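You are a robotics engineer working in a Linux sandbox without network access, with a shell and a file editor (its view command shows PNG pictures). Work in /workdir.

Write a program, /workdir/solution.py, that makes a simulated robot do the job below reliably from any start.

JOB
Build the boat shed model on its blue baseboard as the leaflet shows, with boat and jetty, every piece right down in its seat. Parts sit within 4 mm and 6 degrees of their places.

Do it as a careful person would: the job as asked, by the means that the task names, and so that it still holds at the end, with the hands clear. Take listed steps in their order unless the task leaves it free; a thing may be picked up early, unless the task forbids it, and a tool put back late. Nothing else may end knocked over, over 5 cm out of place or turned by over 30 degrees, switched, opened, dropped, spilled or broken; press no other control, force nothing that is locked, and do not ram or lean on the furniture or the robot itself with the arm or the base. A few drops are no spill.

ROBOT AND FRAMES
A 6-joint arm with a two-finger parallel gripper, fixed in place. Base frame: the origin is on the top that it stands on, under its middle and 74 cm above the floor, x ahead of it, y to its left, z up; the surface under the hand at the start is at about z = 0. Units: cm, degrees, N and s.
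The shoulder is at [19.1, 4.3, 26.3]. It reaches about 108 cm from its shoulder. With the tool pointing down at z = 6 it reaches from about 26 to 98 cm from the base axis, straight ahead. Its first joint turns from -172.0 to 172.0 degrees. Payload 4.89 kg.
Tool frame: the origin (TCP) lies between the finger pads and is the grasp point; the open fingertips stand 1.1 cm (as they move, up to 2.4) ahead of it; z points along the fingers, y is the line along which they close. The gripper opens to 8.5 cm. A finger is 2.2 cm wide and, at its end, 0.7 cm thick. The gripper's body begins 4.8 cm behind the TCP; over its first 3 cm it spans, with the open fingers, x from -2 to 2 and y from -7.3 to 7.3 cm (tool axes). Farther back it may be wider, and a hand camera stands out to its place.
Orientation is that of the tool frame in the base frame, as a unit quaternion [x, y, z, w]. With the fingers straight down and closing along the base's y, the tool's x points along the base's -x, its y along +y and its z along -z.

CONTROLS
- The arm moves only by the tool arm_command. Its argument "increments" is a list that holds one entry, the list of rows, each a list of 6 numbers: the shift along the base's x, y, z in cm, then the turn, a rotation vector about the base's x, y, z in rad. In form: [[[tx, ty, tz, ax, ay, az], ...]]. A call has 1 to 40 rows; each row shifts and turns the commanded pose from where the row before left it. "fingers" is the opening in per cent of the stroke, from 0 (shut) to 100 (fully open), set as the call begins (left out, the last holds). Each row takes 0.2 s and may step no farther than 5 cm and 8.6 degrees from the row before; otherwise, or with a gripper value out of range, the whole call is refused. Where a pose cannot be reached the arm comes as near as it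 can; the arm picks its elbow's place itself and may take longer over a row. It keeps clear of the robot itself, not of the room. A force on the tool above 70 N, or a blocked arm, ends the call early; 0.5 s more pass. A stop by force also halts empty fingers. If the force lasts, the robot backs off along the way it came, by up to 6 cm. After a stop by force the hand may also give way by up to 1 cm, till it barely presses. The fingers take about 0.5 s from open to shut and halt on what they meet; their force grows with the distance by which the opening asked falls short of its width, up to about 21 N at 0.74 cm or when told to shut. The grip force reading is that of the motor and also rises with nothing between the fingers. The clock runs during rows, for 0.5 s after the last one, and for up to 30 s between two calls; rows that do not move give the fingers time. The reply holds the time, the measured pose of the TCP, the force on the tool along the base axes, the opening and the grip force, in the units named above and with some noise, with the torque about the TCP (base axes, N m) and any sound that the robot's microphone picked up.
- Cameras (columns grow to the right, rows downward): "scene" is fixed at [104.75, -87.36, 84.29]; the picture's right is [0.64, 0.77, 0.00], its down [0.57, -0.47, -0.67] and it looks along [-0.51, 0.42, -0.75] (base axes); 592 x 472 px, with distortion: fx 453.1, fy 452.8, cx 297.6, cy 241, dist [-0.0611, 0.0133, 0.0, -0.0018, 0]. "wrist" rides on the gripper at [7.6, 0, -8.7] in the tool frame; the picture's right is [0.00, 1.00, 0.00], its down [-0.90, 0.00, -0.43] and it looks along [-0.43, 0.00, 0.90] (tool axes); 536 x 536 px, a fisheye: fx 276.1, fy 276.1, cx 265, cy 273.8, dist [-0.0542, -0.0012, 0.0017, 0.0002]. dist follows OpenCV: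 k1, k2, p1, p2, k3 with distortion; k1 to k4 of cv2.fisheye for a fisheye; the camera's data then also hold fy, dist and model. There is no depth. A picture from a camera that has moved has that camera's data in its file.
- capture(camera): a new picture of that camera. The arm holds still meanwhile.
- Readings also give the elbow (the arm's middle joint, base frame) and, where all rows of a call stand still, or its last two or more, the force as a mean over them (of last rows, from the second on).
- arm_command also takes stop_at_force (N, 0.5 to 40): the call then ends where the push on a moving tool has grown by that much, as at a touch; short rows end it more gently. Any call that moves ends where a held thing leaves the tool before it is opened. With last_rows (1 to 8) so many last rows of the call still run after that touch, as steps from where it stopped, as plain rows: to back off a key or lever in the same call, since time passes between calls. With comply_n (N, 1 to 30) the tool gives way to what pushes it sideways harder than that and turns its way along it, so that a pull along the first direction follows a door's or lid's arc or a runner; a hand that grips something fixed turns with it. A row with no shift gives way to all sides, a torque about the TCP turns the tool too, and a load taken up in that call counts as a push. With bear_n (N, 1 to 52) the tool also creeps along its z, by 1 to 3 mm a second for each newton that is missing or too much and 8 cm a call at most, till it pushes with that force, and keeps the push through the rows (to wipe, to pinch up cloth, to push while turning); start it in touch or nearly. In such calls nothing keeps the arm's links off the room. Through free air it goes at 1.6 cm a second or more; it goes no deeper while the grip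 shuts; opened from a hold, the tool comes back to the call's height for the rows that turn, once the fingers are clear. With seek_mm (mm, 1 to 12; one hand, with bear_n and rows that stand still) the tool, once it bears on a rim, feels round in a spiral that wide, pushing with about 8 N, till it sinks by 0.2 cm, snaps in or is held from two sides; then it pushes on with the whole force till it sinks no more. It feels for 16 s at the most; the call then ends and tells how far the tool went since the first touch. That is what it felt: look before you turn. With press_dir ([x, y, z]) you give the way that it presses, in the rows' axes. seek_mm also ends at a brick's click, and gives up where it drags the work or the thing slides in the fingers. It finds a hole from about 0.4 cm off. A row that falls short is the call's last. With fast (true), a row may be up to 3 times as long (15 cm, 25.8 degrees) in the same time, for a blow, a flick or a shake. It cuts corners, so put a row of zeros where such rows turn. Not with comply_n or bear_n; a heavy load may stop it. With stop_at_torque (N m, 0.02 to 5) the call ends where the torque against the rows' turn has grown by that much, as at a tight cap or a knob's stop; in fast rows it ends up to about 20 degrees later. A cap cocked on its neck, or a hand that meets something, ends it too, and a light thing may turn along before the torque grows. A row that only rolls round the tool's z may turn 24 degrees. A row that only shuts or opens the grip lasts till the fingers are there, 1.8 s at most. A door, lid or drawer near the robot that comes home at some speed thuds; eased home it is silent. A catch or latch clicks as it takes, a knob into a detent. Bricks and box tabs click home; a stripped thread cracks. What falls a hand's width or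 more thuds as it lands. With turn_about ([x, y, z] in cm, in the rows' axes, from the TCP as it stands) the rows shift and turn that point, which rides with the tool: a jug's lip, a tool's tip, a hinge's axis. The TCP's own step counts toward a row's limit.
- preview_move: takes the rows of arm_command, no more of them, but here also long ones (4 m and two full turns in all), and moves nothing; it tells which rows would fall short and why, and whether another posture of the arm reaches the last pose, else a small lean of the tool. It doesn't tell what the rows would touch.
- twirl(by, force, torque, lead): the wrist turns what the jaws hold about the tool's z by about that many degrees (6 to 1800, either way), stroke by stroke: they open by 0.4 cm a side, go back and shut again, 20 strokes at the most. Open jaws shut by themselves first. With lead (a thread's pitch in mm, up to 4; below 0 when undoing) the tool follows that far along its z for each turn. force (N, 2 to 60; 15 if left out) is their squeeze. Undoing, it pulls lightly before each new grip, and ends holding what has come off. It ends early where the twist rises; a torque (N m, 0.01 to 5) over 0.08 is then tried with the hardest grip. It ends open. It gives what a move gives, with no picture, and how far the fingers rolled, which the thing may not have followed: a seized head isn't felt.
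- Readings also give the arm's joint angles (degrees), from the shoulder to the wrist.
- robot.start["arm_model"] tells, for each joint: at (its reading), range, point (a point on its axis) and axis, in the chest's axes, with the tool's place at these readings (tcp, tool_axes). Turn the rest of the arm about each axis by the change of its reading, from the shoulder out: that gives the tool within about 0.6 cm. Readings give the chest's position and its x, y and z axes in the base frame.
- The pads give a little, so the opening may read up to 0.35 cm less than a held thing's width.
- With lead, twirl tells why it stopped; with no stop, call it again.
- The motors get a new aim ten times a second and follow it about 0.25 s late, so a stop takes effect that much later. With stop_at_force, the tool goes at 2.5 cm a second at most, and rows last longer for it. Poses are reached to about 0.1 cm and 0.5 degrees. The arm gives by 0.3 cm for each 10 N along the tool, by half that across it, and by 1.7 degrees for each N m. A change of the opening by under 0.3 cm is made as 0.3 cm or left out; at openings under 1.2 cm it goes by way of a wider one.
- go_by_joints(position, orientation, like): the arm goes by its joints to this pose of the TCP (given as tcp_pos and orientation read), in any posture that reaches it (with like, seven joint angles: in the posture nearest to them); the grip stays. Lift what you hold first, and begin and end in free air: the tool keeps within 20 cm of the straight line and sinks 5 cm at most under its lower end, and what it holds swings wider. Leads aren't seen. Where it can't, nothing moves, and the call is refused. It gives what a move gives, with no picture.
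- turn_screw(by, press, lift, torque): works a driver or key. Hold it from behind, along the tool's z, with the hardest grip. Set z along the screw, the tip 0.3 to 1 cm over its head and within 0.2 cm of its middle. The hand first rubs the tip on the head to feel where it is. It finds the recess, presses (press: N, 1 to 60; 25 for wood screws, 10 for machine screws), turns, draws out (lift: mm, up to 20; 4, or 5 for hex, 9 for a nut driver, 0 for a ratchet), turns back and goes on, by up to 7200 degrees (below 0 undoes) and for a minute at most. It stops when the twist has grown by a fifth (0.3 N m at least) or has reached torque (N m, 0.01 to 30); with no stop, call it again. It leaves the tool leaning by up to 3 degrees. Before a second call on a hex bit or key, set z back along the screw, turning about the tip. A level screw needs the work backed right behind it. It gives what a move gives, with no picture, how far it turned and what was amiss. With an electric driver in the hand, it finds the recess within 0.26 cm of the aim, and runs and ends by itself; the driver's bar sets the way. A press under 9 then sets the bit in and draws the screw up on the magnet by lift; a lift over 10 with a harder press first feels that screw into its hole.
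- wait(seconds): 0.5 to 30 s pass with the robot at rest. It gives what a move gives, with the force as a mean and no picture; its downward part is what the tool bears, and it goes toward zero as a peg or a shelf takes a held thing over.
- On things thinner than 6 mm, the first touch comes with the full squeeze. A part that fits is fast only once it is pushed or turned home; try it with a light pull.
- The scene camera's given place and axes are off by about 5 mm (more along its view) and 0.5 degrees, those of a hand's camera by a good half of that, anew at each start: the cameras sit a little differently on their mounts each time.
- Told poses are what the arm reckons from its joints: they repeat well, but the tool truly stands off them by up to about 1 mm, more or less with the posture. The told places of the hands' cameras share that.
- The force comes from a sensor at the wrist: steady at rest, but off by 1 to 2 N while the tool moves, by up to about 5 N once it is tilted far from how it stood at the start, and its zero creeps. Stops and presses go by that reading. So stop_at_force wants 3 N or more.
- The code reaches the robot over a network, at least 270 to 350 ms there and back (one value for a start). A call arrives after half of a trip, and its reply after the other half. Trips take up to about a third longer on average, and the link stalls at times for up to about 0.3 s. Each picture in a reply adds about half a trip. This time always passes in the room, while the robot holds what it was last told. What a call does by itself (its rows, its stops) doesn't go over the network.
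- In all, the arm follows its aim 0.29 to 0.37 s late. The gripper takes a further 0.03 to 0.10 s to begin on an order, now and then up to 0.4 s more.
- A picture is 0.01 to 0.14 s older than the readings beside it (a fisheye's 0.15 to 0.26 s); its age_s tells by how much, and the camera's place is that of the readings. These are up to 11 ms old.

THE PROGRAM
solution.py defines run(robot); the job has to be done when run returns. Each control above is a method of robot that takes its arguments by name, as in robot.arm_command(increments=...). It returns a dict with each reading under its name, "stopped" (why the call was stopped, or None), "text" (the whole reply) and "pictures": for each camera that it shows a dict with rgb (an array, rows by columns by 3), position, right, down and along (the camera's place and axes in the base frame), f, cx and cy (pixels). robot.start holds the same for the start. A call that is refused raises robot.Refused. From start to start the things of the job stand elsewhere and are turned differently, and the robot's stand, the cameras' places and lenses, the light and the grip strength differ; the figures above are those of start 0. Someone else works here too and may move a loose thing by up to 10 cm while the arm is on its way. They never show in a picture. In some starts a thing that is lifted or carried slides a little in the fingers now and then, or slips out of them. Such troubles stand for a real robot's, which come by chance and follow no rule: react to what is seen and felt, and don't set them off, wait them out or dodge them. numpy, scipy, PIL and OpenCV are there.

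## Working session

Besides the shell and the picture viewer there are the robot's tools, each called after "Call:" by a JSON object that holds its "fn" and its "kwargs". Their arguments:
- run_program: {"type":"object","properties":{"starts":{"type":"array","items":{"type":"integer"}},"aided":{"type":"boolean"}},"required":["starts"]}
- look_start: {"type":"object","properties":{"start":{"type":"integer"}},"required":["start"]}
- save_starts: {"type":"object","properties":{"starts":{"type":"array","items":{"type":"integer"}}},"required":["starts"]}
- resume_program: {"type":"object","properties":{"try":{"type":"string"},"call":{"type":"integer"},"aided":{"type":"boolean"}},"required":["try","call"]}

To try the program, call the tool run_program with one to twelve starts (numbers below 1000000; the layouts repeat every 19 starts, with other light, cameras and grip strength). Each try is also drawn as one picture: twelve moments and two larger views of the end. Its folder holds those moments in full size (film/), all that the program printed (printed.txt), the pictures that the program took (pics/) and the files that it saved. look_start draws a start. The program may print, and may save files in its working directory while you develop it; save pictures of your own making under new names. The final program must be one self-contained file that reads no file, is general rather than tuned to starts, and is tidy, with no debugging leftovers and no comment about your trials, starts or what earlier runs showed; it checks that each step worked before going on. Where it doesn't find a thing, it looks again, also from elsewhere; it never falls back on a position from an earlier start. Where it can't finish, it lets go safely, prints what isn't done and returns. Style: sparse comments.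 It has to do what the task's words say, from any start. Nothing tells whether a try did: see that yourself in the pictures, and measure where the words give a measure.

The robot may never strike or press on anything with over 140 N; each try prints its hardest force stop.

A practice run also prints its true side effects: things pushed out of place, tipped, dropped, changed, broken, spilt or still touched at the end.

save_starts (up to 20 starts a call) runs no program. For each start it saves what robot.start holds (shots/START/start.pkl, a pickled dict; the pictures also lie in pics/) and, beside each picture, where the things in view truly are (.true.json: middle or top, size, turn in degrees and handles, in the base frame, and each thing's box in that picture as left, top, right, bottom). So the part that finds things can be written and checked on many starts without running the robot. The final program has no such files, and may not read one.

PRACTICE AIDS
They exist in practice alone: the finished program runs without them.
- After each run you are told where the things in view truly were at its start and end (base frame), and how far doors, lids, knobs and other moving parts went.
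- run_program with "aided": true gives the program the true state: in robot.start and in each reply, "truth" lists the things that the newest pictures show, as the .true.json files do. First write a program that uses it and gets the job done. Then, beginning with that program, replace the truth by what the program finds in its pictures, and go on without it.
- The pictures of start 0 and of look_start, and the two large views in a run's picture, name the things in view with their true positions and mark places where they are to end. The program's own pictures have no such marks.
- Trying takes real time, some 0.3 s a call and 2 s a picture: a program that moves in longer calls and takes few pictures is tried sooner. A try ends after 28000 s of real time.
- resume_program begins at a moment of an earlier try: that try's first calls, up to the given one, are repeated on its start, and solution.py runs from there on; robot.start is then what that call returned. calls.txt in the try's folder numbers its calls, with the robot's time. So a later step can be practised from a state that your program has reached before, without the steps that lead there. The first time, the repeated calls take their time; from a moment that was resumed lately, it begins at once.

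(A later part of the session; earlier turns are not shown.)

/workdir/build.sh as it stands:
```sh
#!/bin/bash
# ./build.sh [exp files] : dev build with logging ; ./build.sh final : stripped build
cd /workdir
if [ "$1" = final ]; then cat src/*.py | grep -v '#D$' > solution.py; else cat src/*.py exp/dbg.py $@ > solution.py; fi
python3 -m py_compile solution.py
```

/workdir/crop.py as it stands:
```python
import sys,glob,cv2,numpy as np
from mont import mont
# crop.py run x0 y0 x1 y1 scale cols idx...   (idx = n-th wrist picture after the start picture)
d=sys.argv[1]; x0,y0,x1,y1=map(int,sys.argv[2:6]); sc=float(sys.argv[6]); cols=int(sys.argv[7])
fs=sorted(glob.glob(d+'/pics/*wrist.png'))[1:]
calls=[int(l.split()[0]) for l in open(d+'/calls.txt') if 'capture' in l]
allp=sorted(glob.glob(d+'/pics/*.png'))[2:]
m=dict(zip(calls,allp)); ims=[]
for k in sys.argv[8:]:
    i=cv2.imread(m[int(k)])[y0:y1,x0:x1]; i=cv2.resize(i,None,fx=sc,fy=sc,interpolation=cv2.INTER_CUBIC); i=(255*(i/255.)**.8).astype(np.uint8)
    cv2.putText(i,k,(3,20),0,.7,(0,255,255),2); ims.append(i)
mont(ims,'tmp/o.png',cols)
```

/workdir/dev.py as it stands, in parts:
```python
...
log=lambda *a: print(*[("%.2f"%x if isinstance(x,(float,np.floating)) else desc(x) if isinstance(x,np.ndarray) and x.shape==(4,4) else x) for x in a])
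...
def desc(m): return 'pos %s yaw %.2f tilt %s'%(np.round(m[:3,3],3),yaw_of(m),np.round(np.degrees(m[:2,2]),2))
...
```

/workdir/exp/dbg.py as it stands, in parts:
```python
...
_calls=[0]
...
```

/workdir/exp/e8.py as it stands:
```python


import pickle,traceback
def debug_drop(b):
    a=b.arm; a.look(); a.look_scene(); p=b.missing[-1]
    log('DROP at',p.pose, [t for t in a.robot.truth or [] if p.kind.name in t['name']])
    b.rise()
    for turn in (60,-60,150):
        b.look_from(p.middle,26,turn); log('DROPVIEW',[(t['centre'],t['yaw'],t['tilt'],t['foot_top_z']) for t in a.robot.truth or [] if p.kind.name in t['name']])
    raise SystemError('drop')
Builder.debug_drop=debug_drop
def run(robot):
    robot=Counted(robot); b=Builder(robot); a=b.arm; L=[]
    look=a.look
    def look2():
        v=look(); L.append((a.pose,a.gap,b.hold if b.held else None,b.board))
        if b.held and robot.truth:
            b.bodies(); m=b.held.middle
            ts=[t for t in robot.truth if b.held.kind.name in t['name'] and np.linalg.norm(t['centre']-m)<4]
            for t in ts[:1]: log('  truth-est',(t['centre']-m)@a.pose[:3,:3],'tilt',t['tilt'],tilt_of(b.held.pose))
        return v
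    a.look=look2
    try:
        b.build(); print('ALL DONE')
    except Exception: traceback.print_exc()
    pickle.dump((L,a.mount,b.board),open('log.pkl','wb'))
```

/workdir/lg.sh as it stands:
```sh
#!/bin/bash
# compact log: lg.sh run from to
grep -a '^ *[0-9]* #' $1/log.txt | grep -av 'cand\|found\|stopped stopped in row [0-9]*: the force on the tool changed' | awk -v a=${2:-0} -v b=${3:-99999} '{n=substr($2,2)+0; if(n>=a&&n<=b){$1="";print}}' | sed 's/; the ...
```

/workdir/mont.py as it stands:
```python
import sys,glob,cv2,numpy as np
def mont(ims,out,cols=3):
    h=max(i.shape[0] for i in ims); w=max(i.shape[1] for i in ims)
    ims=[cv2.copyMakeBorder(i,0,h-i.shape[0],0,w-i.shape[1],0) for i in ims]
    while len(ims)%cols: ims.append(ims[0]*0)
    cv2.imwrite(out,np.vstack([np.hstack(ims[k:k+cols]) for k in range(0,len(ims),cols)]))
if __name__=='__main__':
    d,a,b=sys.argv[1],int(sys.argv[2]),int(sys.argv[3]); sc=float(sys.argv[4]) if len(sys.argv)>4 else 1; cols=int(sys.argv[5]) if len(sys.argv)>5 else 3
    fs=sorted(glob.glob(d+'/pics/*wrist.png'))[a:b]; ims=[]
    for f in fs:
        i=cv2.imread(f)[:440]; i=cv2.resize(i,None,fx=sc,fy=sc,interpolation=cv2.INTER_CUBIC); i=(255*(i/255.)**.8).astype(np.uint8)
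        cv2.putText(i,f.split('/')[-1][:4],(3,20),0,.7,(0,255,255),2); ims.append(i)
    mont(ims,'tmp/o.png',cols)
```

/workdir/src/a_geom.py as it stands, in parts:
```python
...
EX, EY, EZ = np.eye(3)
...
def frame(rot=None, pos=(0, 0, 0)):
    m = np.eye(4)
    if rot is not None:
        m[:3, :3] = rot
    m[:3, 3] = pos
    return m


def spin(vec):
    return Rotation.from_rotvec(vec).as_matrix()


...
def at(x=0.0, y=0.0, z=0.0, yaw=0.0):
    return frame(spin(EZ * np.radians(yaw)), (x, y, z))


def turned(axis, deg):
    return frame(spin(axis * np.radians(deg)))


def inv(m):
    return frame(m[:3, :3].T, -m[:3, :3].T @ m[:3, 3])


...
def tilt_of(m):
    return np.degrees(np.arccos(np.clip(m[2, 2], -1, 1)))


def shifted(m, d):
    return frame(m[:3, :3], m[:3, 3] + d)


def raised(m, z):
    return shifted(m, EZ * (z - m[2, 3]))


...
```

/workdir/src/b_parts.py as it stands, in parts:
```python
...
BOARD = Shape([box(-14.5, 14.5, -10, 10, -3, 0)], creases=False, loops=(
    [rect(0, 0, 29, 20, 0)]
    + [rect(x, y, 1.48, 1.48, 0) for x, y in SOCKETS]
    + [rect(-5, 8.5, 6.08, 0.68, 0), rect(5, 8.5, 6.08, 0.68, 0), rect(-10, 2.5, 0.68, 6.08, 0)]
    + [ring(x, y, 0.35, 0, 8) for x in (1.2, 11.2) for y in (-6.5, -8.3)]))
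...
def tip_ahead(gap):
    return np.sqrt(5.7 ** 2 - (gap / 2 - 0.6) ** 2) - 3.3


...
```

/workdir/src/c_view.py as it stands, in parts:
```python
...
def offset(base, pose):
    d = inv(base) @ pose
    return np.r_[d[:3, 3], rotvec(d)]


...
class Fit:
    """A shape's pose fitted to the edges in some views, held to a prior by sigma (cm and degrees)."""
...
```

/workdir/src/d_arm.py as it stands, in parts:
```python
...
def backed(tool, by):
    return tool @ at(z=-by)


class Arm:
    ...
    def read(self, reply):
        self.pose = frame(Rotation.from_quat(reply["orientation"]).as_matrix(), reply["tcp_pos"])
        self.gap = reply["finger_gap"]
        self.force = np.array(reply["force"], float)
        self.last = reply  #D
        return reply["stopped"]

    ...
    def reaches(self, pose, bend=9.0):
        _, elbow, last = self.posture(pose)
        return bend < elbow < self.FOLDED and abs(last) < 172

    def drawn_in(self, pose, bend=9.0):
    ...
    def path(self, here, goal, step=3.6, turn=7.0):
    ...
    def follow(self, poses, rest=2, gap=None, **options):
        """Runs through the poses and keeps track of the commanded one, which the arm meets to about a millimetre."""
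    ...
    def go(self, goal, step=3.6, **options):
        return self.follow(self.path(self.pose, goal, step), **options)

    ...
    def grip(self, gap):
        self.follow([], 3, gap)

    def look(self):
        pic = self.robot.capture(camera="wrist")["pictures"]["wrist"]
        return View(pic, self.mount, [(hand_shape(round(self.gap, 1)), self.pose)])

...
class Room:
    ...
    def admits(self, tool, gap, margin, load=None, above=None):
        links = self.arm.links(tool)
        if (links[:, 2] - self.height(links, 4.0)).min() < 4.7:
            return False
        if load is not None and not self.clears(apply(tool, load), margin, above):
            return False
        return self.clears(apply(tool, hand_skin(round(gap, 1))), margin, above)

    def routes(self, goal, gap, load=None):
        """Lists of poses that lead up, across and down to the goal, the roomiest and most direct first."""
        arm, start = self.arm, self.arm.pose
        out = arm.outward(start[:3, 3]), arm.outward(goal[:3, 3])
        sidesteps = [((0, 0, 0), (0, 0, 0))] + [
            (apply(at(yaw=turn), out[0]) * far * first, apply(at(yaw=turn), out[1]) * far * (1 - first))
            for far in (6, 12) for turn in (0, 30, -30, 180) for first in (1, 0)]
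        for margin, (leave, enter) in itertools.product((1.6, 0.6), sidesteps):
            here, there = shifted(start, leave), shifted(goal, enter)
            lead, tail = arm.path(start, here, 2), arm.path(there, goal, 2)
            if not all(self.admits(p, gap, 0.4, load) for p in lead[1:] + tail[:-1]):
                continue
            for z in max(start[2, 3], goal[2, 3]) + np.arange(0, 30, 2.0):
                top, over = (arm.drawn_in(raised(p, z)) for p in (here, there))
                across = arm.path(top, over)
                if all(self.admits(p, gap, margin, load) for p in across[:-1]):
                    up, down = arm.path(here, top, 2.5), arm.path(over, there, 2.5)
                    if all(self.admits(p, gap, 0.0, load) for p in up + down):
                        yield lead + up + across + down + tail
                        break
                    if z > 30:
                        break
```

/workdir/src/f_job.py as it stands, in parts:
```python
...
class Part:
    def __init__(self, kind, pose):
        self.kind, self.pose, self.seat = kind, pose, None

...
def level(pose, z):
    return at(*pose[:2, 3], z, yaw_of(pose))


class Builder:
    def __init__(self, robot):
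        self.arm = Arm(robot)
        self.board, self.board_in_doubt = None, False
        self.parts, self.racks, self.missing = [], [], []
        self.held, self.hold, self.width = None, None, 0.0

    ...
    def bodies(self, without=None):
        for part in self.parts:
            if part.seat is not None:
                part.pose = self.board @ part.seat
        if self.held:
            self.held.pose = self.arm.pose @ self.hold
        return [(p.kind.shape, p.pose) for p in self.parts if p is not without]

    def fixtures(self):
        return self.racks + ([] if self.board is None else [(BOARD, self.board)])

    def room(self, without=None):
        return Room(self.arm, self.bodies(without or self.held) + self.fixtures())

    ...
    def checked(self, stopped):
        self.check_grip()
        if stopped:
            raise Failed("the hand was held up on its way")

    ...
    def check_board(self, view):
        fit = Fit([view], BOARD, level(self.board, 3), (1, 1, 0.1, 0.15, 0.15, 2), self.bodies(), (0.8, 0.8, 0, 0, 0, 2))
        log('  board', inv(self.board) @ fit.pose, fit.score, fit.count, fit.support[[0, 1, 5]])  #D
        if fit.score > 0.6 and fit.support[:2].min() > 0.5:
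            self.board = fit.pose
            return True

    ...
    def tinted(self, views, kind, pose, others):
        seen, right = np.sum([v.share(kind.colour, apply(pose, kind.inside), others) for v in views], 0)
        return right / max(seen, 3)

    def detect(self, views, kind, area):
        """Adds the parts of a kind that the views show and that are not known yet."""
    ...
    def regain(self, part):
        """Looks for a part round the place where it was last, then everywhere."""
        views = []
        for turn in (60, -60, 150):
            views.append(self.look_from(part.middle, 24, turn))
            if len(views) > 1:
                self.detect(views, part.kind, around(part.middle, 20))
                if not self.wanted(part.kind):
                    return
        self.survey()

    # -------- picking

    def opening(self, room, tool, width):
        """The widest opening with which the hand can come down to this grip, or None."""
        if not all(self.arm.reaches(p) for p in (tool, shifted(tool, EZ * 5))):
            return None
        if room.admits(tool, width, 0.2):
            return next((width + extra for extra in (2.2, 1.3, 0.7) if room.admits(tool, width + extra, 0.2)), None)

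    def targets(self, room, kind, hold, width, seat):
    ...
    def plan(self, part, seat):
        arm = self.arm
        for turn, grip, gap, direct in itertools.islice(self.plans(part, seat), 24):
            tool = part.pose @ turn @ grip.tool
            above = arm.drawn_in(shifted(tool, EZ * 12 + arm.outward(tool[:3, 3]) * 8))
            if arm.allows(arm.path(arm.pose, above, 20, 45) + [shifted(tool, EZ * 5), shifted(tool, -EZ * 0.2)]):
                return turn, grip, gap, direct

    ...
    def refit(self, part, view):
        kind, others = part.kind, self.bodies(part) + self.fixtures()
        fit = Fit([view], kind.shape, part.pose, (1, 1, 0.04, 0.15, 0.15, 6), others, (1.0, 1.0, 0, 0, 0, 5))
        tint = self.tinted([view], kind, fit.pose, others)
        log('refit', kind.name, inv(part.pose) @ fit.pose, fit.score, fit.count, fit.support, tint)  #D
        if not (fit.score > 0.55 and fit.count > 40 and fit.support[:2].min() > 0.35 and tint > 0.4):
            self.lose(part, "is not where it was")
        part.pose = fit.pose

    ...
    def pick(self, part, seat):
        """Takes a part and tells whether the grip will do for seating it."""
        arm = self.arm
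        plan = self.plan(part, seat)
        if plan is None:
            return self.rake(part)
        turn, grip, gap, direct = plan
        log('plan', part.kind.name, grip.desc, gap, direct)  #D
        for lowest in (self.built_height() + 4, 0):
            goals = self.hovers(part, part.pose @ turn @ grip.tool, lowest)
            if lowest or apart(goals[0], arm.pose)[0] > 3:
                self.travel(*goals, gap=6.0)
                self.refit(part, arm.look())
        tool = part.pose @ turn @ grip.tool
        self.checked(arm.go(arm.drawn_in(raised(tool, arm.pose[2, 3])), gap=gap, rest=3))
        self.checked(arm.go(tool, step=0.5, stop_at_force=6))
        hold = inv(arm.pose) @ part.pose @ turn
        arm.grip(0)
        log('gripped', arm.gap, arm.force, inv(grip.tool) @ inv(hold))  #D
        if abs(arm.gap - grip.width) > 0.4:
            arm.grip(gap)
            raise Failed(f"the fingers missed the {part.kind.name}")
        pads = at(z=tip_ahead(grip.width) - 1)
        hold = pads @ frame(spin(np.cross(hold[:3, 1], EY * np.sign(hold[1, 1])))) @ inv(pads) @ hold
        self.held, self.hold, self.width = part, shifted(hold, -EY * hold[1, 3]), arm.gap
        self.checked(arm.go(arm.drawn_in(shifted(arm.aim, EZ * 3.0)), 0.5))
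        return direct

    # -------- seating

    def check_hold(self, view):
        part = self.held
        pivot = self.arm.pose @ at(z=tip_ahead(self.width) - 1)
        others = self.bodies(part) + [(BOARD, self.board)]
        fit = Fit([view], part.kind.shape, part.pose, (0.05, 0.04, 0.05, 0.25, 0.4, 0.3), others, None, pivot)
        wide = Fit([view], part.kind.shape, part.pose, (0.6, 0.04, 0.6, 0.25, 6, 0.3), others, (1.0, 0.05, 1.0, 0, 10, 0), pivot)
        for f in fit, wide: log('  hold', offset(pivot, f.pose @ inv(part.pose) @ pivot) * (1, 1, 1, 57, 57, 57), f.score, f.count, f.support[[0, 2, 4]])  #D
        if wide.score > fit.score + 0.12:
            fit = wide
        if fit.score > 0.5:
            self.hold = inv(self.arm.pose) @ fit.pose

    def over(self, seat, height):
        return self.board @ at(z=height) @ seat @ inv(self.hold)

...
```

```bash
cd /workdir; ./lg.sh runs/014_start5 222 246 130; echo; ./lg.sh runs/014_start5 475 560 130 | grep -v 'hold\|board'; grep -a 'found' runs/014_start*/log.txt | awk '{print $4,$NF}' | sort | awk '{if(!($1 in m)||$2<m[$1])m[$1]=$2} END{for(k in m)print k,m[k]}'; grep -ah 'found.*wall' runs/014*/log.txt | awk '{print $NF}' | sort | head -2; grep -ah 'truth-est' runs/014_start*/log.txt | awk '{$1="";$2="";print}' | tr -d '[]' | awk '{d=sqrt($2*$2+$3*$3+$4*$4); if(d>0.25) print}' | head -20
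```

```text
 #223 truth-est [ 0.02 -0. -0.13] tilt 0 0.18
 #223 hold [-0.06 -0.06 0.01 0.21 -0.3 -0.04] 0.94 171 [1. 1. 1.]
 #223 hold [-0.15 -0.07 0.14 0.21 -0.03 -0.03] 0.94 172 [1. 1. 1.]
 #223 board [-0.05 0.07 -0.01 | yaw -0.1 tilt -0.0 0.2] 0.71 350 [0.75 0.67 0.72]
 #226 truth-est [ 0.08 0.08 -0.15] tilt 1 0.17
 #226 hold [-0.05 0.02 0.03 -0.02 -0.21 -0. ] 0.77 162 [0.81 0.9 0.28]
 #226 hold [-0.19 0.02 0.24 -0.05 1.64 0.02] 0.77 164 [0.87 0.91 0.62]
 #226 board [-0.03 -0.04 -0.04 | yaw 0.0 tilt 0.1 -0.0] 0.64 244 [0.78 0.48 0.66]
 #226 TROUBLE the baseboard is not where it was
 #230 truth-est [ 0.16 0.1 -0.07] tilt 0 0.40
 #230 board [0.06 0.00 0.03 | yaw -0.0 tilt 0.0 -0.1] 0.94 385 [0.98 0.9 0.94]
 #233 truth-est [ 0.2 0.07 -0.15] tilt 1 0.13
 #233 hold [0.01 0.01 0.04 0.05 0.25 0.02] 0.92 168 [0.94 0.93 1. ]
 #233 hold [-0.07 0.01 0.16 0.05 0.54 0.03] 0.92 169 [0.94 0.93 1. ]
 #233 board [-0.05 -0.05 -0.08 | yaw 0.1 tilt -0.0 0.0] 0.76 363 [0.69 0.8 0.75]
 #236 truth-est [ 0.06 0.06 -0.14] tilt 0 0.09
 #236 hold [-0.04 0.02 0.02 0.03 -0.11 0.01] 0.79 162 [0.84 0.9 0.44]
 #236 hold [-0.17 0.02 0.19 0.09 -0.59 0.02] 0.83 163 [0.83 0.9 0.34]
 #236 board [-0.01 -0.02 0.05 | yaw -0.1 tilt 0.1 0.0] 0.74 207 [0.81 0.67 0.71]
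 #237 aimed [-0.03 -0.02 2.26 -0.03 -0.02 2.26]
 #238 down 0.80 [-0. 0.03 1.88 -0. 0.02 1.88] [0.5 0.4 1.3]
 #239 truth-est [ 0.12 0.02 -0.25] tilt 0 0.17
 #239 hold [-0.03 -0.01 0. -0.07 -0.16 -0. ] 0.86 157 [1. 1. 0.78]
 #239 hold [-0.1 -0.01 0.09 -0.05 -0.72 0.01] 0.87 154 [1. 1. 0.82]
 #239 board [-0.01 0.01 -0.00 | yaw 0.0 tilt 0.0 0.0] 0.76 204 [0.75 0.75 0.75]
 #239 seated [-0.05 0.02 1.88 -0.05 0.02 1.87] [0.5 0.4 1.3]
 #241 truth-est [ 0.18 0.04 -0.18] tilt 0 0.34
 #241 hold [ 0.03 0.03 0.05 0.01 0.06 -0.02] 0.85 164 [0.93 0.98 0.55]
 #241 hold [-0.07 0.02 0.19 0.02 0.35 0.01] 0.85 164 [0.93 0.98 0.54]
 #241 board [0.01 -0.01 -0.02 | yaw -0.0 tilt -0.0 -0.0] 0.75 207 [0.78 0.72 0.79]
 #242 aimed [-0.01 -0.01 2.29 -0.01 -0.02 2.29]
 #243 down 0.80 [0.01 0.03 0.83 0.01 0.03 0.83] [0.3 0.1 1.1]
 #244 truth-est [ 0.14 0.01 -0.22] tilt 1 0.18
 #244 hold [ 0. -0.05 0.02 -0.34 -0.28 0.1 ] 0.83 144 [1. 1. 0.75]
 #244 hold [-0.04 -0.05 0.09 -0.3 -1.73 0.11] 0.87 144 [1. 1. 0.85]
 #244 board [-0.03 0.01 0.02 | yaw -0.0 tilt -0.0 -0.0] 0.68 200 [0.64 0.7 0.58]
 #244 seated [-0.01 0.01 0.78 -0.01 0. 0.78] [0.3 0.1 1.1]

 #475 plan purlin ((-2.6, 0, 0.35), 0, 180, 0, 0.0, 0.0) 1.90 True
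 #478 refit purlin [-0.02 0.02 0.02 | yaw 0.3 tilt -0.1 -0.0] 1.00 212 [1. 1. 1. 1. 1. 1.] 1.00
 #481 refit purlin [-0.00 0.03 0.01 | yaw 0.0 tilt 0.0 0.0] 1.00 197 [1. 1. 1. 1. 1. 1.] 1.00
 #484 gripped 1.21 [0.4 0.2 1.6] [-0.04 -0.05 -0.04 | yaw 0.4 tilt 0.2 -0.2]
 #495 aimed [-0. -0.06 2.16 -0. -0.03 2.06]
 #497 down 0.00 [-0.06 0.01 -0.09 -0.06 -0. -0.11] [1.1 1. 2.2]
 #498 seated [-0.06 -0.01 -0.14 -0.06 -0.02 -0.13] [1.1 1. 2.2]
 #501 after [-0.02 -0.01 0.09 | yaw -0.1 tilt -0.3 -0.0] 0.95 0.99
 #502 plan purlin ((-2.6, 0, 0.35), 0, 180, 0, 0.0, 0.0) 3.40 True
 #505 refit purlin [0.01 -0.07 0.02 | yaw -0.0 tilt -0.1 -0.0] 1.00 211 [1. 1. 1. 1. 1. 1.] 1.00
 #508 refit purlin [-0.03 0.01 -0.00 | yaw 0.0 tilt -0.0 -0.0] 1.00 197 [1. 1. 1. 1. 1. 1.] 1.00
 #511 gripped 1.21 [1. 0.3 1.2] [-0.03 -0.04 0.03 | yaw 0.1 tilt 0.1 -0.0]
 #521 aimed [-0.01 -0.05 2.11 -0.01 -0.04 2.11]
 #523 down 0.00 [-0. 0.02 -0.13 -0. 0.03 -0.17] [0.8 0.5 2.2]
 #524 seated [ 0.01 0.02 -0.09 0.01 0.02 -0.16] [0.8 0.5 2.2]
 #527 after [0.00 -0.01 -0.15 | yaw -0.0 tilt 0.1 -0.0] 0.96 0.99
 #528 preview would fall short: row 7 (row 7: the arm would meet the robot's body; short by 2.8 cm and 0.0 degrees; no clear postu
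 #529 preview would fall short: row 4 (row 4: the arm would meet the robot's body; short by 3.1 cm and 0.0 degrees; no clear postu
 #530 plan purlin ((-7, 0, 0.35), 0, 180, 0, 0.0, 0.0) 3.40 True
 #533 refit purlin [-0.08 0.26 0.02 | yaw 0.0 tilt -0.1 0.0] 1.00 216 [1. 1. 1. 1. 1. 1.] 1.00
 #536 refit purlin [0.15 0.02 -0.00 | yaw -0.1 tilt -0.0 0.0] 1.00 168 [1. 1. 1. 1. 1. 1.] 1.00
 #539 gripped 1.21 [0.8 0.3 1. ] [-0.03 -0.02 0.00 | yaw -0.1 tilt 0.0 0.0]
 #549 aimed [-0.02 -0.04 2.03 -0.02 -0.01 1.99]
 #551 down 0.00 [-0.05 -0.04 -0.23 -0.05 0.04 -0.14] [1.1 0.3 2.2]
 #552 seated [-0.07 -0.04 -0.17 -0.07 -0.01 -0.11] [1.1 0.3 2.2]
 #555 after [0.02 0.01 -0.03 | yaw -0.1 tilt -0.2 0.0] 0.91 0.97
found 0.63
0.69
0.72
  truth-est  0.1 -0.06 0.29 tilt 1 0.27
  truth-est  0.06 -0.11 0.74 tilt 9 0.30
  truth-est  0.19 -0.2 0.06 tilt 10 0.26
  truth-est  0.2 0.07 -0.15 tilt 1 0.13
  truth-est  0.12 0.02 -0.25 tilt 0 0.17
  truth-est  0.18 0.04 -0.18 tilt 0 0.34
  truth-est  0.14 0.01 -0.22 tilt 1 0.18
```

```bash
cd /workdir; python3 crop.py runs/014_start13 0 0 536 536 1.0 2 295 299 302 305; ls -la tmp/o.png
```

```text
-rw-r--r-- 1 agent agent 1581902 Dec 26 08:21 tmp/o.png
```

View /workdir/tmp/o.png

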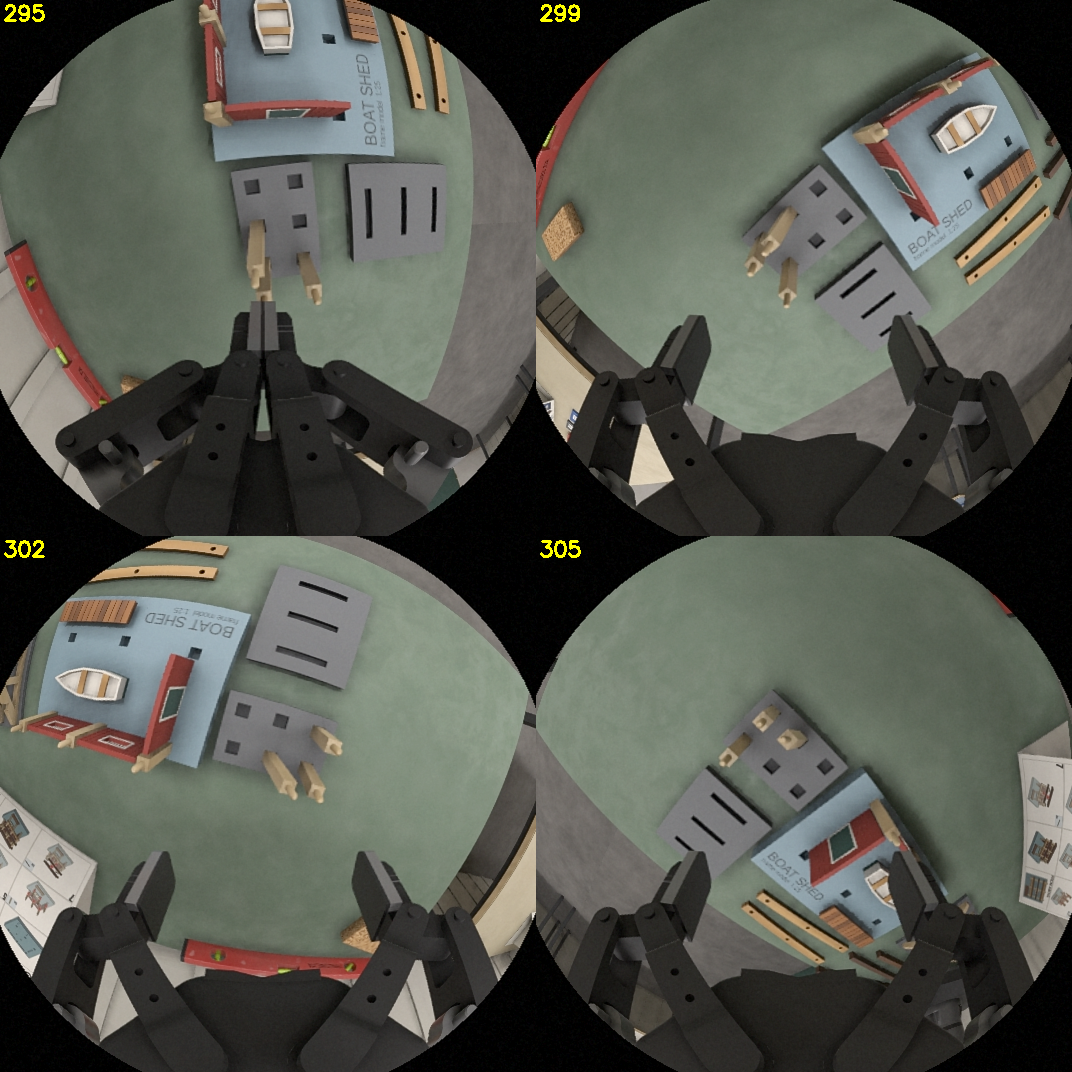

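```bash
cd /workdir; python3 - <<'E'
def sub(f,a,b,n=1):
    s=open(f).read(); assert a in s,(f,a); open(f,'w').write(s.replace(a,b,n))
F='src/f_job.py'
sub(F,"self.kind, self.pose, self.seat = kind, pose, None","self.kind, self.pose, self.home, self.seat = kind, pose, pose, None")
sub(F,"fit.score > 0.6 and fit.support[:2].min() > 0.5","fit.score > 0.55 and fit.support[:2].min() > 0.38")
sub(F,'''            if len(views) > 1:
                self.detect(''','''            if len(views) > 1:
                kind, others = part.kind, self.bodies() + self.fixtures()
                if kind.rack:
                    fits = [Fit(views, kind.shape, part.home @ turned(EX, a) @ turned(EY, b), (1, 1, 0.3, 9, 9, 9), others, (0.4, 0.4, 0.2, 5, 5, 6))
                            for a in (0, -10, 10) for b in (0, -10, 10)]
                    fit = max(fits, key=lambda f: f.score)
                    log('  in rack', inv(part.home) @ fit.pose, fit.score, fit.count, self.tinted(views, kind, fit.pose, others))  #D
                    if fit.score > 0.65 and self.tinted(views, kind, fit.pose, others) > 0.6:
                        part.pose = fit.pose if tilt_of(fit.pose) > 2 else level(fit.pose, kind.foot)
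                        self.parts.append(part)
                        return
                self.detect(''')
sub(F,'''        if not all(self.arm.reaches(p) for p in (tool, shifted(tool, EZ * 5))):
            return None
        if room.admits(tool, width, 0.2):
            return next((width + extra for extra in (2.2, 1.3, 0.7) if room.admits(tool, width + extra, 0.2)), None)
''','''        way = tool, backed(tool, 2), backed(tool, 4)
        if all(map(self.arm.reaches, way)) and room.admits(tool, width, 0.2):
            gaps = (width + extra for extra in (2.2, 1.3, 0.7))
            return next((gap for gap in gaps if all(room.admits(p, gap, 0.2) for p in way)), None)
''')
sub(F,"[shifted(tool, EZ * 5), shifted(tool, -EZ * 0.2)]","[backed(tool, 4), backed(tool, -0.2)]")
sub(F,'''        self.checked(arm.go(arm.drawn_in(raised(tool, arm.pose[2, 3])), gap=gap, rest=3))
        self.checked(arm.go(tool, step=0.5, stop_at_force=6))
''','''        near = backed(tool, part.top + 3.2 - tool[2, 3])
        self.checked(arm.go(arm.drawn_in(raised(near, max(near[2, 3], arm.pose[2, 3]))), gap=gap, rest=3))
        self.checked(arm.follow(arm.path(arm.pose, near, 0.5) + arm.path(near, tool, 0.5), stop_at_force=6))
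''')
sub(F,'''        pads = at(z=tip_ahead(grip.width) - 1)
        hold = pads @ frame(spin(np.cross(hold[:3, 1], EY * np.sign(hold[1, 1])))) @ inv(pads) @ hold
        self.held, self.hold, self.width = part, shifted(hold, -EY * hold[1, 3]), arm.gap
        self.checked(arm.go(arm.drawn_in(shifted(arm.aim, EZ * 3.0)), 0.5))
''','''        pads = at(z=tip_ahead(grip.width) - 1)
        squared = pads @ frame(spin(np.cross(hold[:3, 1], EY * np.sign(hold[1, 1])))) @ inv(pads) @ hold
        self.held, self.width, way = part, arm.gap, part.pose[:3, 2]
        self.hold = self.gripped = shifted(squared, -EY * squared[1, 3])
        self.checked(arm.go(arm.drawn_in(shifted(arm.aim, way * 3.0)), 0.5))
        if not grip.square or way[2] < 0.999:
            self.measure_hold([self.hold, hold])
''')
i=open(F).read()
a=i.index("    def check_hold(self"); b=i.index("    def over(self")
i=i[:a]+'''    def measure_hold(self, guesses):
        """Finds how the part sits in the fingers after a grip that may have turned it."""
        part, view = self.held, self.arm.look()
        pivot = self.arm.pose @ at(z=tip_ahead(self.width) - 1)
        fits = [Fit([view], part.kind.shape, self.arm.pose @ guess, (0.3, 0.3, 0.2, 6, 4, 4), self.bodies(part),
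                    (0.5, 0.5, 0.4, 8, 5, 5), pivot) for guess in guesses]
        fit = max(fits, key=lambda f: f.score)
        for f in fits: log('  measured', offset(pivot, f.pose @ inv(part.pose) @ pivot) * (1, 1, 1, 57, 57, 57), f.score, f.count)  #D
        if fit.score > 0.5:
            self.hold = self.gripped = inv(self.arm.pose) @ fit.pose

    def check_hold(self, view):
        part = self.held
        pivot, pose = self.arm.pose @ at(z=tip_ahead(self.width) - 1), self.arm.pose @ self.gripped
        others = self.bodies(part) + [(BOARD, self.board)]
        fit = Fit([view], part.kind.shape, pose, (0.05, 0.05, 0.03, 0.3, 0.4, 0.4), others, None, pivot)
        wide = Fit([view], part.kind.shape, pose, (0.6, 0.05, 0.6, 0.3, 6, 0.4), others, (1.0, 0.05, 1.0, 0, 10, 0), pivot)
        for f in fit, wide: log('  hold', offset(pivot, f.pose @ inv(pose) @ pivot) * (1, 1, 1, 57, 57, 57), f.score, f.count, f.support[[0, 2, 4]])  #D
        if wide.score > max(0.5, fit.score + 0.12):
            self.hold = self.gripped = inv(self.arm.pose) @ wide.pose
            log('SLID')  #D
        elif fit.score > 0.5:
            self.hold = inv(self.arm.pose) @ fit.pose

'''+i[b:]
i=i.replace("self.held, self.hold, self.width = None, None, 0.0","self.held, self.hold, self.gripped, self.width = None, None, None, 0.0")
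i=i.replace("fit = Fit([view], kind.shape, part.pose, (1, 1, 0.04, 0.15, 0.15, 6), others","lean = 0.15 if tilt_of(part.pose) < 1.5 else 0.7\n        fit = Fit([view], kind.shape, part.pose, (1, 1, 0.04, lean, lean, 6), others")
open(F,'w').write(i)
sub('src/d_arm.py',"lead, tail = arm.path(start, here, 2), arm.path(there, goal, 2)\n            if not all(self.admits(p, gap, 0.4, load) for p in lead[1:] + tail[:-1]):","lead, tail = arm.path(start, here, 2)[1:], arm.path(there, goal, 2)[1:]\n            if not all(self.admits(p, gap, 0.4, load) for p in lead + tail[:-1]):")
s=open('exp/e8.py').read()
a=s.index('def debug_drop'); b=s.index('Builder.debug_drop')
s=s[:a]+'''def near(a,p): return [(t['centre'],t['yaw'],t['tilt'],t['foot_top_z']) for t in a.robot.truth or [] if p.kind.name.replace('purlin','roof beam') in t['name'] and np.linalg.norm((t['centre']-p.middle)[:2])<14]
def debug_drop(b):
    a=b.arm; p=b.missing[-1]; log('DROP at',p.pose,'home',p.home); print('DROP',p.kind.name,_calls[0],desc(inv(p.home)@p.pose))
_regain=Builder.regain; _survey=Builder.survey
def regain(b,p):
    def stop():
        log('NOT FOUND',near(b.arm,p)); raise SystemError('not found')
    b.survey=stop
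    _regain(b,p); log('REGAINED',b.parts[-1].pose,near(b.arm,p)); del b.survey
Builder.regain=regain
'''+s[b:]
s=s.replace("b.held.kind.name in t['name']","b.held.kind.name.replace('purlin','roof beam') in t['name']")
s=s.replace("except Exception: traceback.print_exc()","except Exception as e: print('STOPPED',repr(e)); log(traceback.format_exc())")
open('exp/e8.py','w').write(s)
E
python3 t11.py | cut -c1-150 | grep -c NONE; ./build.sh exp/e8.py
```

```text
0
Traceback (most recent call last):
  File "/workdir/t11.py", line 26, in <module>
    rk=next(b.rakes(p),None)
            ^^^^^^^
AttributeError: 'Builder' object has no attribute 'rakes'. Did you mean: 'rake'?
```

Call:
{"fn": "run_program", "kwargs": {"starts": [19,20,21,22,28,29,31,35], "aided": true}}

```text
start 19: the program ran to its end; ended at 1418 s after 648 calls; force stops 0; side effects: none; picture: runs/015_start19/film.png
truly, at the start (base frame, cm): boat shed baseboard middle [35.9, -50.8, 1.9], turned 128.0 degrees; model post middle [52.6, -75.0, 6.2], turned 135.0 degrees; model post middle [49.2, -71.7, 6.2], turned 135.0 degrees; model post middle [45.9, -68.4, 6.2], turned 135.0 degrees; model post middle [56.0, -71.6, 6.2], turned 135.0 degrees; model post middle [52.6, -68.3, 6.2], turned 135.0 degrees; model post middle [49.3, -65.0, 6.2], turned 135.0 degrees; model window wall middle [65.8, -55.1, 4.7], turned 135.0 degrees; model window wall middle [62.2, -58.7, 4.7], turned 135.0 degrees; model door wall middle [58.7, -62.2, 4.7], turned 135.0 degrees; model rowing boat middle [57.1, -81.1, 1.2], turned 32.0 degrees; model jetty middle [68.8, -73.6, 1.9], turned -7.0 degrees; model wall beam middle [51.6, -33.8, 0.6], turned 132.0 degrees; model wall beam middle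 [47.8, -36.8, 0.6], turned 132.0 degrees; model roof truss middle [19.5, -35.0, 3.8], turned 135.0 degrees; model roof truss middle [15.6, -31.1, 3.8], turned 135.0 degrees
truly, at the end (base frame, cm): boat shed baseboard middle [35.9, -50.8, 1.9], turned 128.0 degrees; model post middle [23.1, -48.0, 6.8], turned 128.0 degrees; model post middle [32.6, -40.7, 6.8], turned 128.0 degrees; model window wall middle [26.1, -52.0, 6.0], turned 128.0 degrees; model window wall middle [32.2, -59.9, 6.0], turned 127.0 degrees; model rowing boat middle [31.9, -49.6, 4.2], turned 127.0 degrees; model jetty middle [38.0, -41.4, 2.9], turned 127.0 degrees; model wall beam middle [38.7, -48.6, 11.1], turned 127.0 degrees; model wall beam middle [29.2, -56.0, 11.1], turned 127.0 degrees; model roof truss middle [40.0, -60.3, 15.0], turned 127.0 degrees; model roof truss middle [33.9, -52.3, 15.0], turned 127.0 degrees; model roof truss middle [27.8, -44.4, 15.0], turned 127.0 degrees; model roof beam middle [32.4, -11.7, 1.0], turned 135.0 degrees; model roof beam middle [24.1, -12.6, 1.0], turned 137.0 degrees; model roof beam middle [20.5, -19.1, 1.0], turned 135.0 degrees
STOPPED SystemError('not found')

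start 20: the program ran to its end; ended at 1352 s after 661 calls; force stops 0; side effects: none; picture: runs/015_start20/film.png
truly, at the start (base frame, cm): boat shed baseboard middle [35.3, -51.2, 1.9], turned 137.0 degrees; model post middle [52.6, -75.0, 6.2], turned 135.0 degrees; model post middle [49.2, -71.7, 6.2], turned 135.0 degrees; model post middle [45.9, -68.4, 6.2], turned 135.0 degrees; model post middle [56.0, -71.6, 6.2], turned 135.0 degrees; model post middle [52.6, -68.3, 6.2], turned 135.0 degrees; model post middle [49.3, -65.0, 6.2], turned 135.0 degrees; model window wall middle [65.8, -55.1, 4.7], turned 135.0 degrees; model window wall middle [62.2, -58.7, 4.7], turned 135.0 degrees; model door wall middle [58.7, -62.2, 4.7], turned 135.0 degrees; model rowing boat middle [55.3, -86.8, 1.2], turned -51.0 degrees; model jetty middle [69.7, -81.9, 1.9], turned -99.0 degrees; model wall beam middle [56.2, -40.5, 0.6], turned 138.0 degrees; model wall beam middle [43.3, -37.8, 0.6], turned 126.0 degrees; model roof truss middle [19.5, -35.0, 3.8], turned 135.0 degrees; model roof truss middle [15.6, -31.1, 3.8], turned 135.0 degrees
truly, at the end (base frame, cm): boat shed baseboard middle [35.3, -51.2, 1.9], turned 137.0 degrees; model post middle [30.4, -41.8, 6.8], turned 136.0 degrees; model post middle [45.0, -55.5, 6.8], turned 46.0 degrees; model post middle [37.7, -48.6, 6.8], turned 136.0 degrees; model window wall middle [25.8, -53.9, 6.0], turned 136.0 degrees; model window wall middle [33.1, -60.8, 6.0], turned 136.0 degrees; model door wall middle [40.8, -59.9, 6.0], turned 46.0 degrees; model rowing boat middle [31.1, -50.7, 4.2], turned 136.0 degrees; model jetty middle [35.9, -41.6, 2.9], turned -44.0 degrees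; model wall beam middle [37.7, -48.7, 11.1], turned 137.0 degrees; model wall beam middle [29.5, -57.4, 11.1], turned 136.0 degrees; model roof truss middle [40.8, -59.9, 15.0], turned 136.0 degrees; model roof truss middle [33.6, -53.0, 15.0], turned 137.0 degrees; model roof truss middle [26.3, -46.1, 15.0], turned 136.0 degrees; model roof beam middle [30.4, -56.4, 15.2], turned -43.0 degrees; model roof beam middle [33.5, -53.0, 18.0], turned 137.0 degrees
DROP purlin 581 [0.03 0.04 2.98 | yaw -0.2 tilt 0.0 0.3]
ALL DONE

start 21: the program ran to its end; ended at 1782 s after 747 calls; force stops 0; side effects: none; picture: runs/015_start21/film.png
truly, at the start (base frame, cm): boat shed baseboard middle [32.6, -49.2, 1.9], turned 140.0 degrees; model post middle [52.6, -75.0, 6.2], turned 135.0 degrees; model post middle [49.2, -71.7, 6.2], turned 135.0 degrees; model post middle [45.9, -68.4, 6.2], turned 135.0 degrees; model post middle [56.0, -71.6, 6.2], turned 135.0 degrees; model post middle [52.6, -68.3, 6.2], turned 135.0 degrees; model post middle [49.3, -65.0, 6.2], turned 135.0 degrees; model window wall middle [65.8, -55.1, 4.7], turned 135.0 degrees; model window wall middle [62.2, -58.7, 4.7], turned 135.0 degrees; model door wall middle [58.7, -62.2, 4.7], turned 135.0 degrees; model rowing boat middle [59.2, -82.4, 1.2], turned -71.0 degrees; model jetty middle [71.4, -72.9, 1.9], turned -143.0 degrees; model wall beam middle [52.3, -35.7, 0.6], turned 132.0 degrees; model wall beam middle [43.6, -37.8, 0.6], turned 131.0 degrees; model roof truss middle [19.5, -35.0, 3.8], turned 135.0 degrees; model roof truss middle [15.6, -31.1, 3.8], turned 135.0 degrees
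truly, at the end (base frame, cm): boat shed baseboard middle [32.6, -49.2, 1.9], turned 140.0 degrees; model post middle [52.6, -75.0, 6.2], turned 135.0 degrees; model post middle [49.2, -71.7, 6.2], turned 135.0 degrees; model post middle [45.9, -68.4, 6.2], turned 135.0 degrees; model post middle [56.0, -71.6, 6.2], turned 135.0 degrees; model post middle [52.6, -68.3, 6.2], turned 135.0 degrees; model post middle [49.3, -65.0, 6.2], turned 135.0 degrees; model window wall middle [65.8, -55.1, 4.7], turned 135.0 degrees; model window wall middle [62.2, -58.7, 4.7], turned 135.0 degrees; model door wall middle [58.7, -62.2, 4.7], turned 135.0 degrees; model rowing boat middle [59.2, -82.4, 1.2], turned -71.0 degrees; model jetty middle [32.6, -39.6, 2.9], turned -41.0 degrees; model wall beam middle [52.3, -35.7, 0.6], turned 132.0 degrees; model wall beam middle [43.6, -37.8, 0.6], turned 131.0 degrees; model roof truss middle [19.5, -35.0, 3.8], turned 135.0 degrees; model roof truss middle [15.6, -31.1, 3.8], turned 135.0 degrees
STOPPED Failed('no boat was found')

start 22: the program ran to its end; ended at 815 s after 382 calls; force stops 0; side effects: none; picture: runs/015_start22/film.png
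truly, at the start (base frame, cm): boat shed baseboard middle [31.8, -49.3, 1.9], turned 133.0 degrees; model post middle [52.6, -75.0, 6.2], turned 135.0 degrees; model post middle [49.2, -71.7, 6.2], turned 135.0 degrees; model post middle [45.9, -68.4, 6.2], turned 135.0 degrees; model post middle [56.0, -71.6, 6.2], turned 135.0 degrees; model post middle [52.6, -68.3, 6.2], turned 135.0 degrees; model post middle [49.3, -65.0, 6.2], turned 135.0 degrees; model window wall middle [65.8, -55.1, 4.7], turned 135.0 degrees; model window wall middle [62.2, -58.7, 4.7], turned 135.0 degrees; model door wall middle [58.7, -62.2, 4.7], turned 135.0 degrees; model rowing boat middle [60.8, -81.5, 1.2], turned -171.0 degrees; model jetty middle [79.0, -71.5, 1.9], turned 0.0 degrees; model wall beam middle [44.5, -41.9, 0.6], turned 130.0 degrees; model wall beam middle [47.9, -37.0, 0.6], turned 136.0 degrees; model roof truss middle [19.5, -35.0, 3.8], turned 135.0 degrees; model roof truss middle [15.6, -31.1, 3.8], turned 135.0 degrees
truly, at the end (base frame, cm): boat shed baseboard middle [31.8, -49.3, 1.9], turned 133.0 degrees; model post middle [52.6, -75.0, 6.2], turned 135.0 degrees; model post middle [47.5, -67.9, 7.6], turned 116.0 degrees; model post middle [25.6, -55.1, 6.8], turned 133.0 degrees; model post middle [56.0, -71.6, 6.2], turned 135.0 degrees; model post middle [18.8, -47.8, 6.8], turned -47.0 degrees; model post middle [32.5, -62.4, 6.8], turned 133.0 degrees; model window wall middle [22.1, -51.5, 6.0], turned 133.0 degrees; model window wall middle [29.0, -58.7, 6.0], turned 133.0 degrees; model door wall middle [36.8, -58.3, 6.0], turned 43.0 degrees; model rowing boat middle [27.7, -48.5, 4.2], turned 133.0 degrees; model jetty middle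 [32.9, -39.7, 2.9], turned 133.0 degrees; model wall beam middle [44.5, -41.9, 0.6], turned 130.0 degrees; model wall beam middle [47.9, -37.0, 0.6], turned 136.0 degrees; model roof truss middle [19.5, -35.0, 3.8], turned 135.0 degrees; model roof truss middle [15.6, -31.1, 3.8], turned 135.0 degrees
DROP post 373 [2.10 6.58 13.83 | yaw 59.5 tilt 0.3 0.1]
STOPPED SystemError('not found')

start 28: the program ran to its end; ended at 936 s after 495 calls; force stops 0; side effects: none; picture: runs/015_start28/film.png
truly, at the start (base frame, cm): boat shed baseboard middle [34.9, -49.8, 1.9], turned 143.0 degrees; model post middle [52.5, -75.0, 6.2], turned 135.0 degrees; model post middle [49.2, -71.7, 6.2], turned 135.0 degrees; model post middle [45.9, -68.4, 6.2], turned 135.0 degrees; model post middle [55.9, -71.6, 6.2], turned 135.0 degrees; model post middle [52.6, -68.3, 6.2], turned 135.0 degrees; model post middle [49.3, -65.0, 6.2], turned 135.0 degrees; model window wall middle [65.8, -55.2, 4.7], turned 135.0 degrees; model window wall middle [62.2, -58.7, 4.7], turned 135.0 degrees; model door wall middle [58.7, -62.2, 4.7], turned 135.0 degrees; model rowing boat middle [70.8, -82.7, 1.2], turned -43.0 degrees; model jetty middle [75.6, -70.7, 1.9], turned 33.0 degrees; model wall beam middle [55.7, -39.0, 0.6], turned 138.0 degrees; model wall beam middle [45.1, -36.5, 0.6], turned 134.0 degrees; model roof truss middle [19.4, -35.0, 3.8], turned 135.0 degrees; model roof truss middle [15.6, -31.1, 3.8], turned 135.0 degrees
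truly, at the end (base frame, cm): boat shed baseboard middle [34.9, -49.8, 1.9], turned 143.0 degrees; model post middle [52.5, -75.0, 6.2], turned 135.0 degrees; model post middle [49.2, -71.7, 6.2], turned 135.0 degrees; model post middle [29.8, -56.6, 6.8], turned 143.0 degrees; model post middle [55.9, -71.6, 6.2], turned 135.0 degrees; model post middle [41.6, -66.2, 3.5], turned 143.0 degrees; model post middle [37.8, -62.6, 6.8], turned 143.0 degrees; model window wall middle [25.7, -53.6, 6.0], turned 143.0 degrees; model window wall middle [33.7, -59.6, 6.0], turned 143.0 degrees; model door wall middle [41.4, -57.8, 6.0], turned 53.0 degrees; model rowing boat middle [30.7, -49.8, 4.2], turned 143.0 degrees; model jetty middle [34.4, -40.2, 2.9], turned 143.0 degrees; model wall beam middle [55.7, -39.0, 0.6], turned 138.0 degrees; model wall beam middle [45.1, -36.5, 0.6], turned 134.0 degrees; model roof truss middle [19.4, -35.0, 3.8], turned 135.0 degrees; model roof truss middle [15.6, -31.1, 3.8], turned 135.0 degrees
DROP post 486 [-4.72 15.02 13.84 | yaw 95.6 tilt -0.1 0.1]
STOPPED SystemError('not found')

start 29: the program ran to its end; ended at 1167 s after 588 calls; force stops 0; side effects: shed wall is still touched; picture: runs/015_start29/film.png
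truly, at the start (base frame, cm): boat shed baseboard middle [35.2, -48.4, 1.9], turned 133.0 degrees; model post middle [52.6, -75.0, 6.2], turned 135.0 degrees; model post middle [49.2, -71.7, 6.2], turned 135.0 degrees; model post middle [45.9, -68.4, 6.2], turned 135.0 degrees; model post middle [56.0, -71.6, 6.2], turned 135.0 degrees; model post middle [52.6, -68.3, 6.2], turned 135.0 degrees; model post middle [49.3, -65.0, 6.2], turned 135.0 degrees; model window wall middle [65.8, -55.1, 4.7], turned 135.0 degrees; model window wall middle [62.2, -58.7, 4.7], turned 135.0 degrees; model door wall middle [58.7, -62.2, 4.7], turned 135.0 degrees; model rowing boat middle [61.2, -84.2, 1.2], turned -170.0 degrees; model jetty middle [71.7, -69.7, 1.9], turned 136.0 degrees; model wall beam middle [54.7, -37.6, 0.6], turned 128.0 degrees; model wall beam middle [48.9, -41.5, 0.6], turned 128.0 degrees; model roof truss middle [19.5, -35.0, 3.8], turned 135.0 degrees; model roof truss middle [15.6, -31.1, 3.8], turned 135.0 degrees
truly, at the end (base frame, cm): boat shed baseboard middle [35.2, -48.4, 1.9], turned 133.0 degrees; model post middle [52.6, -75.0, 6.2], turned 135.0 degrees; model post middle [49.2, -71.7, 6.2], turned 135.0 degrees; model post middle [45.9, -68.4, 6.2], turned 135.0 degrees; model post middle [56.0, -71.6, 6.2], turned 135.0 degrees; model post middle [52.6, -68.3, 6.2], turned 135.0 degrees; model post middle [49.3, -65.0, 6.2], turned 135.0 degrees; model window wall middle [25.7, -50.5, 16.1], turned 134.0 degrees; model window wall middle [32.4, -57.9, 6.0], turned 133.0 degrees; model door wall middle [40.2, -57.4, 6.0], turned 43.0 degrees; model rowing boat middle [31.0, -47.7, 4.2], turned 133.0 degrees; model jetty middle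 [36.3, -38.8, 2.9], turned 133.0 degrees; model wall beam middle [54.7, -37.6, 0.6], turned 128.0 degrees; model wall beam middle [48.9, -41.5, 0.6], turned 128.0 degrees; model roof truss middle [19.5, -35.0, 3.8], turned 135.0 degrees; model roof truss middle [15.6, -31.1, 3.8], turned 135.0 degrees
STOPPED Failed('the window wall would not go into its seat')

start 31: the program ran to its end; ended at 136 s after 64 calls; force stops 0; side effects: none; picture: runs/015_start31/film.png
truly, at the start (base frame, cm): boat shed baseboard middle [37.0, -51.2, 1.9], turned 124.0 degrees; model post middle [52.6, -75.0, 6.2], turned 135.0 degrees; model post middle [49.2, -71.7, 6.2], turned 135.0 degrees; model post middle [45.9, -68.4, 6.2], turned 135.0 degrees; model post middle [56.0, -71.6, 6.2], turned 135.0 degrees; model post middle [52.6, -68.3, 6.2], turned 135.0 degrees; model post middle [49.3, -65.0, 6.2], turned 135.0 degrees; model window wall middle [65.8, -55.1, 4.7], turned 135.0 degrees; model window wall middle [62.2, -58.7, 4.7], turned 135.0 degrees; model door wall middle [58.7, -62.2, 4.7], turned 135.0 degrees; model rowing boat middle [65.6, -76.8, 1.2], turned -142.0 degrees; model jetty middle [80.4, -75.3, 1.9], turned -104.0 degrees; model wall beam middle [52.5, -34.7, 0.6], turned 135.0 degrees; model wall beam middle [46.7, -34.7, 0.6], turned 138.0 degrees; model roof truss middle [19.5, -35.0, 3.8], turned 135.0 degrees; model roof truss middle [15.6, -31.1, 3.8], turned 135.0 degrees
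truly, at the end (base frame, cm): boat shed baseboard middle [37.0, -51.2, 1.9], turned 124.0 degrees; model post middle [52.6, -75.0, 6.2], turned 135.0 degrees; model post middle [49.2, -71.7, 6.2], turned 135.0 degrees; model post middle [45.9, -68.4, 6.2], turned 135.0 degrees; model post middle [56.0, -71.6, 6.2], turned 135.0 degrees; model post middle [52.6, -68.3, 6.2], turned 135.0 degrees; model post middle [49.3, -65.0, 6.2], turned 135.0 degrees; model window wall middle [65.8, -55.1, 4.7], turned 135.0 degrees; model window wall middle [62.2, -58.7, 4.7], turned 135.0 degrees; model door wall middle [58.7, -62.2, 4.7], turned 135.0 degrees; model rowing boat middle [65.6, -76.8, 1.2], turned -142.0 degrees; model jetty middle [80.4, -75.3, 1.9], turned -104.0 degrees; model wall beam middle [52.5, -34.7, 0.6], turned 135.0 degrees; model wall beam middle [46.7, -34.7, 0.6], turned 138.0 degrees; model roof truss middle [19.5, -35.0, 3.8], turned 135.0 degrees; model roof truss middle [15.6, -31.1, 3.8], turned 135.0 degrees
STOPPED Failed("the hand's camera could not be aligned on the baseboard")

start 35: the program ran to its end; ended at 695 s after 319 calls; force stops 0; side effects: none; picture: runs/015_start35/film.png
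truly, at the start (base frame, cm): boat shed baseboard middle [34.5, -50.2, 1.9], turned 143.0 degrees; model post middle [52.6, -75.0, 6.2], turned 135.0 degrees; model post middle [49.2, -71.7, 6.2], turned 135.0 degrees; model post middle [45.9, -68.4, 6.2], turned 135.0 degrees; model post middle [56.0, -71.6, 6.2], turned 135.0 degrees; model post middle [52.6, -68.3, 6.2], turned 135.0 degrees; model post middle [49.3, -65.0, 6.2], turned 135.0 degrees; model window wall middle [65.8, -55.1, 4.7], turned 135.0 degrees; model window wall middle [62.2, -58.7, 4.7], turned 135.0 degrees; model door wall middle [58.7, -62.2, 4.7], turned 135.0 degrees; model rowing boat middle [67.7, -82.8, 1.2], turned -147.0 degrees; model jetty middle [71.9, -68.4, 1.9], turned 46.0 degrees; model wall beam middle [50.8, -32.9, 0.6], turned 131.0 degrees; model wall beam middle [45.9, -37.4, 0.6], turned 144.0 degrees; model roof truss middle [19.5, -35.0, 3.8], turned 135.0 degrees; model roof truss middle [15.6, -31.1, 3.8], turned 135.0 degrees
truly, at the end (base frame, cm): boat shed baseboard middle [34.5, -50.2, 1.9], turned 143.0 degrees; model post middle [52.6, -75.0, 6.2], turned 135.0 degrees; model post middle [44.6, -53.4, 6.8], turned 53.0 degrees; model post middle [29.3, -57.0, 6.8], turned 143.0 degrees; model post middle [54.3, -69.9, 7.6], turned 142.0 degrees; model post middle [21.3, -50.9, 6.8], turned 143.0 degrees; model post middle [37.3, -63.0, 6.8], turned 143.0 degrees; model window wall middle [25.3, -54.0, 6.0], turned 143.0 degrees; model window wall middle [33.3, -60.0, 6.0], turned 143.0 degrees; model door wall middle [40.9, -58.2, 6.0], turned 52.0 degrees; model rowing boat middle [30.2, -50.1, 4.2], turned 143.0 degrees; model jetty middle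 [34.0, -40.5, 2.9], turned 142.0 degrees; model wall beam middle [50.8, -32.9, 0.6], turned 131.0 degrees; model wall beam middle [45.9, -37.4, 0.6], turned 144.0 degrees; model roof truss middle [19.5, -35.0, 3.8], turned 135.0 degrees; model roof truss middle [15.6, -31.1, 3.8], turned 135.0 degrees
DROP post 310 [0.68 6.14 13.75 | yaw 19.0 tilt -0.1 0.1]
STOPPED SystemError('not found')
```

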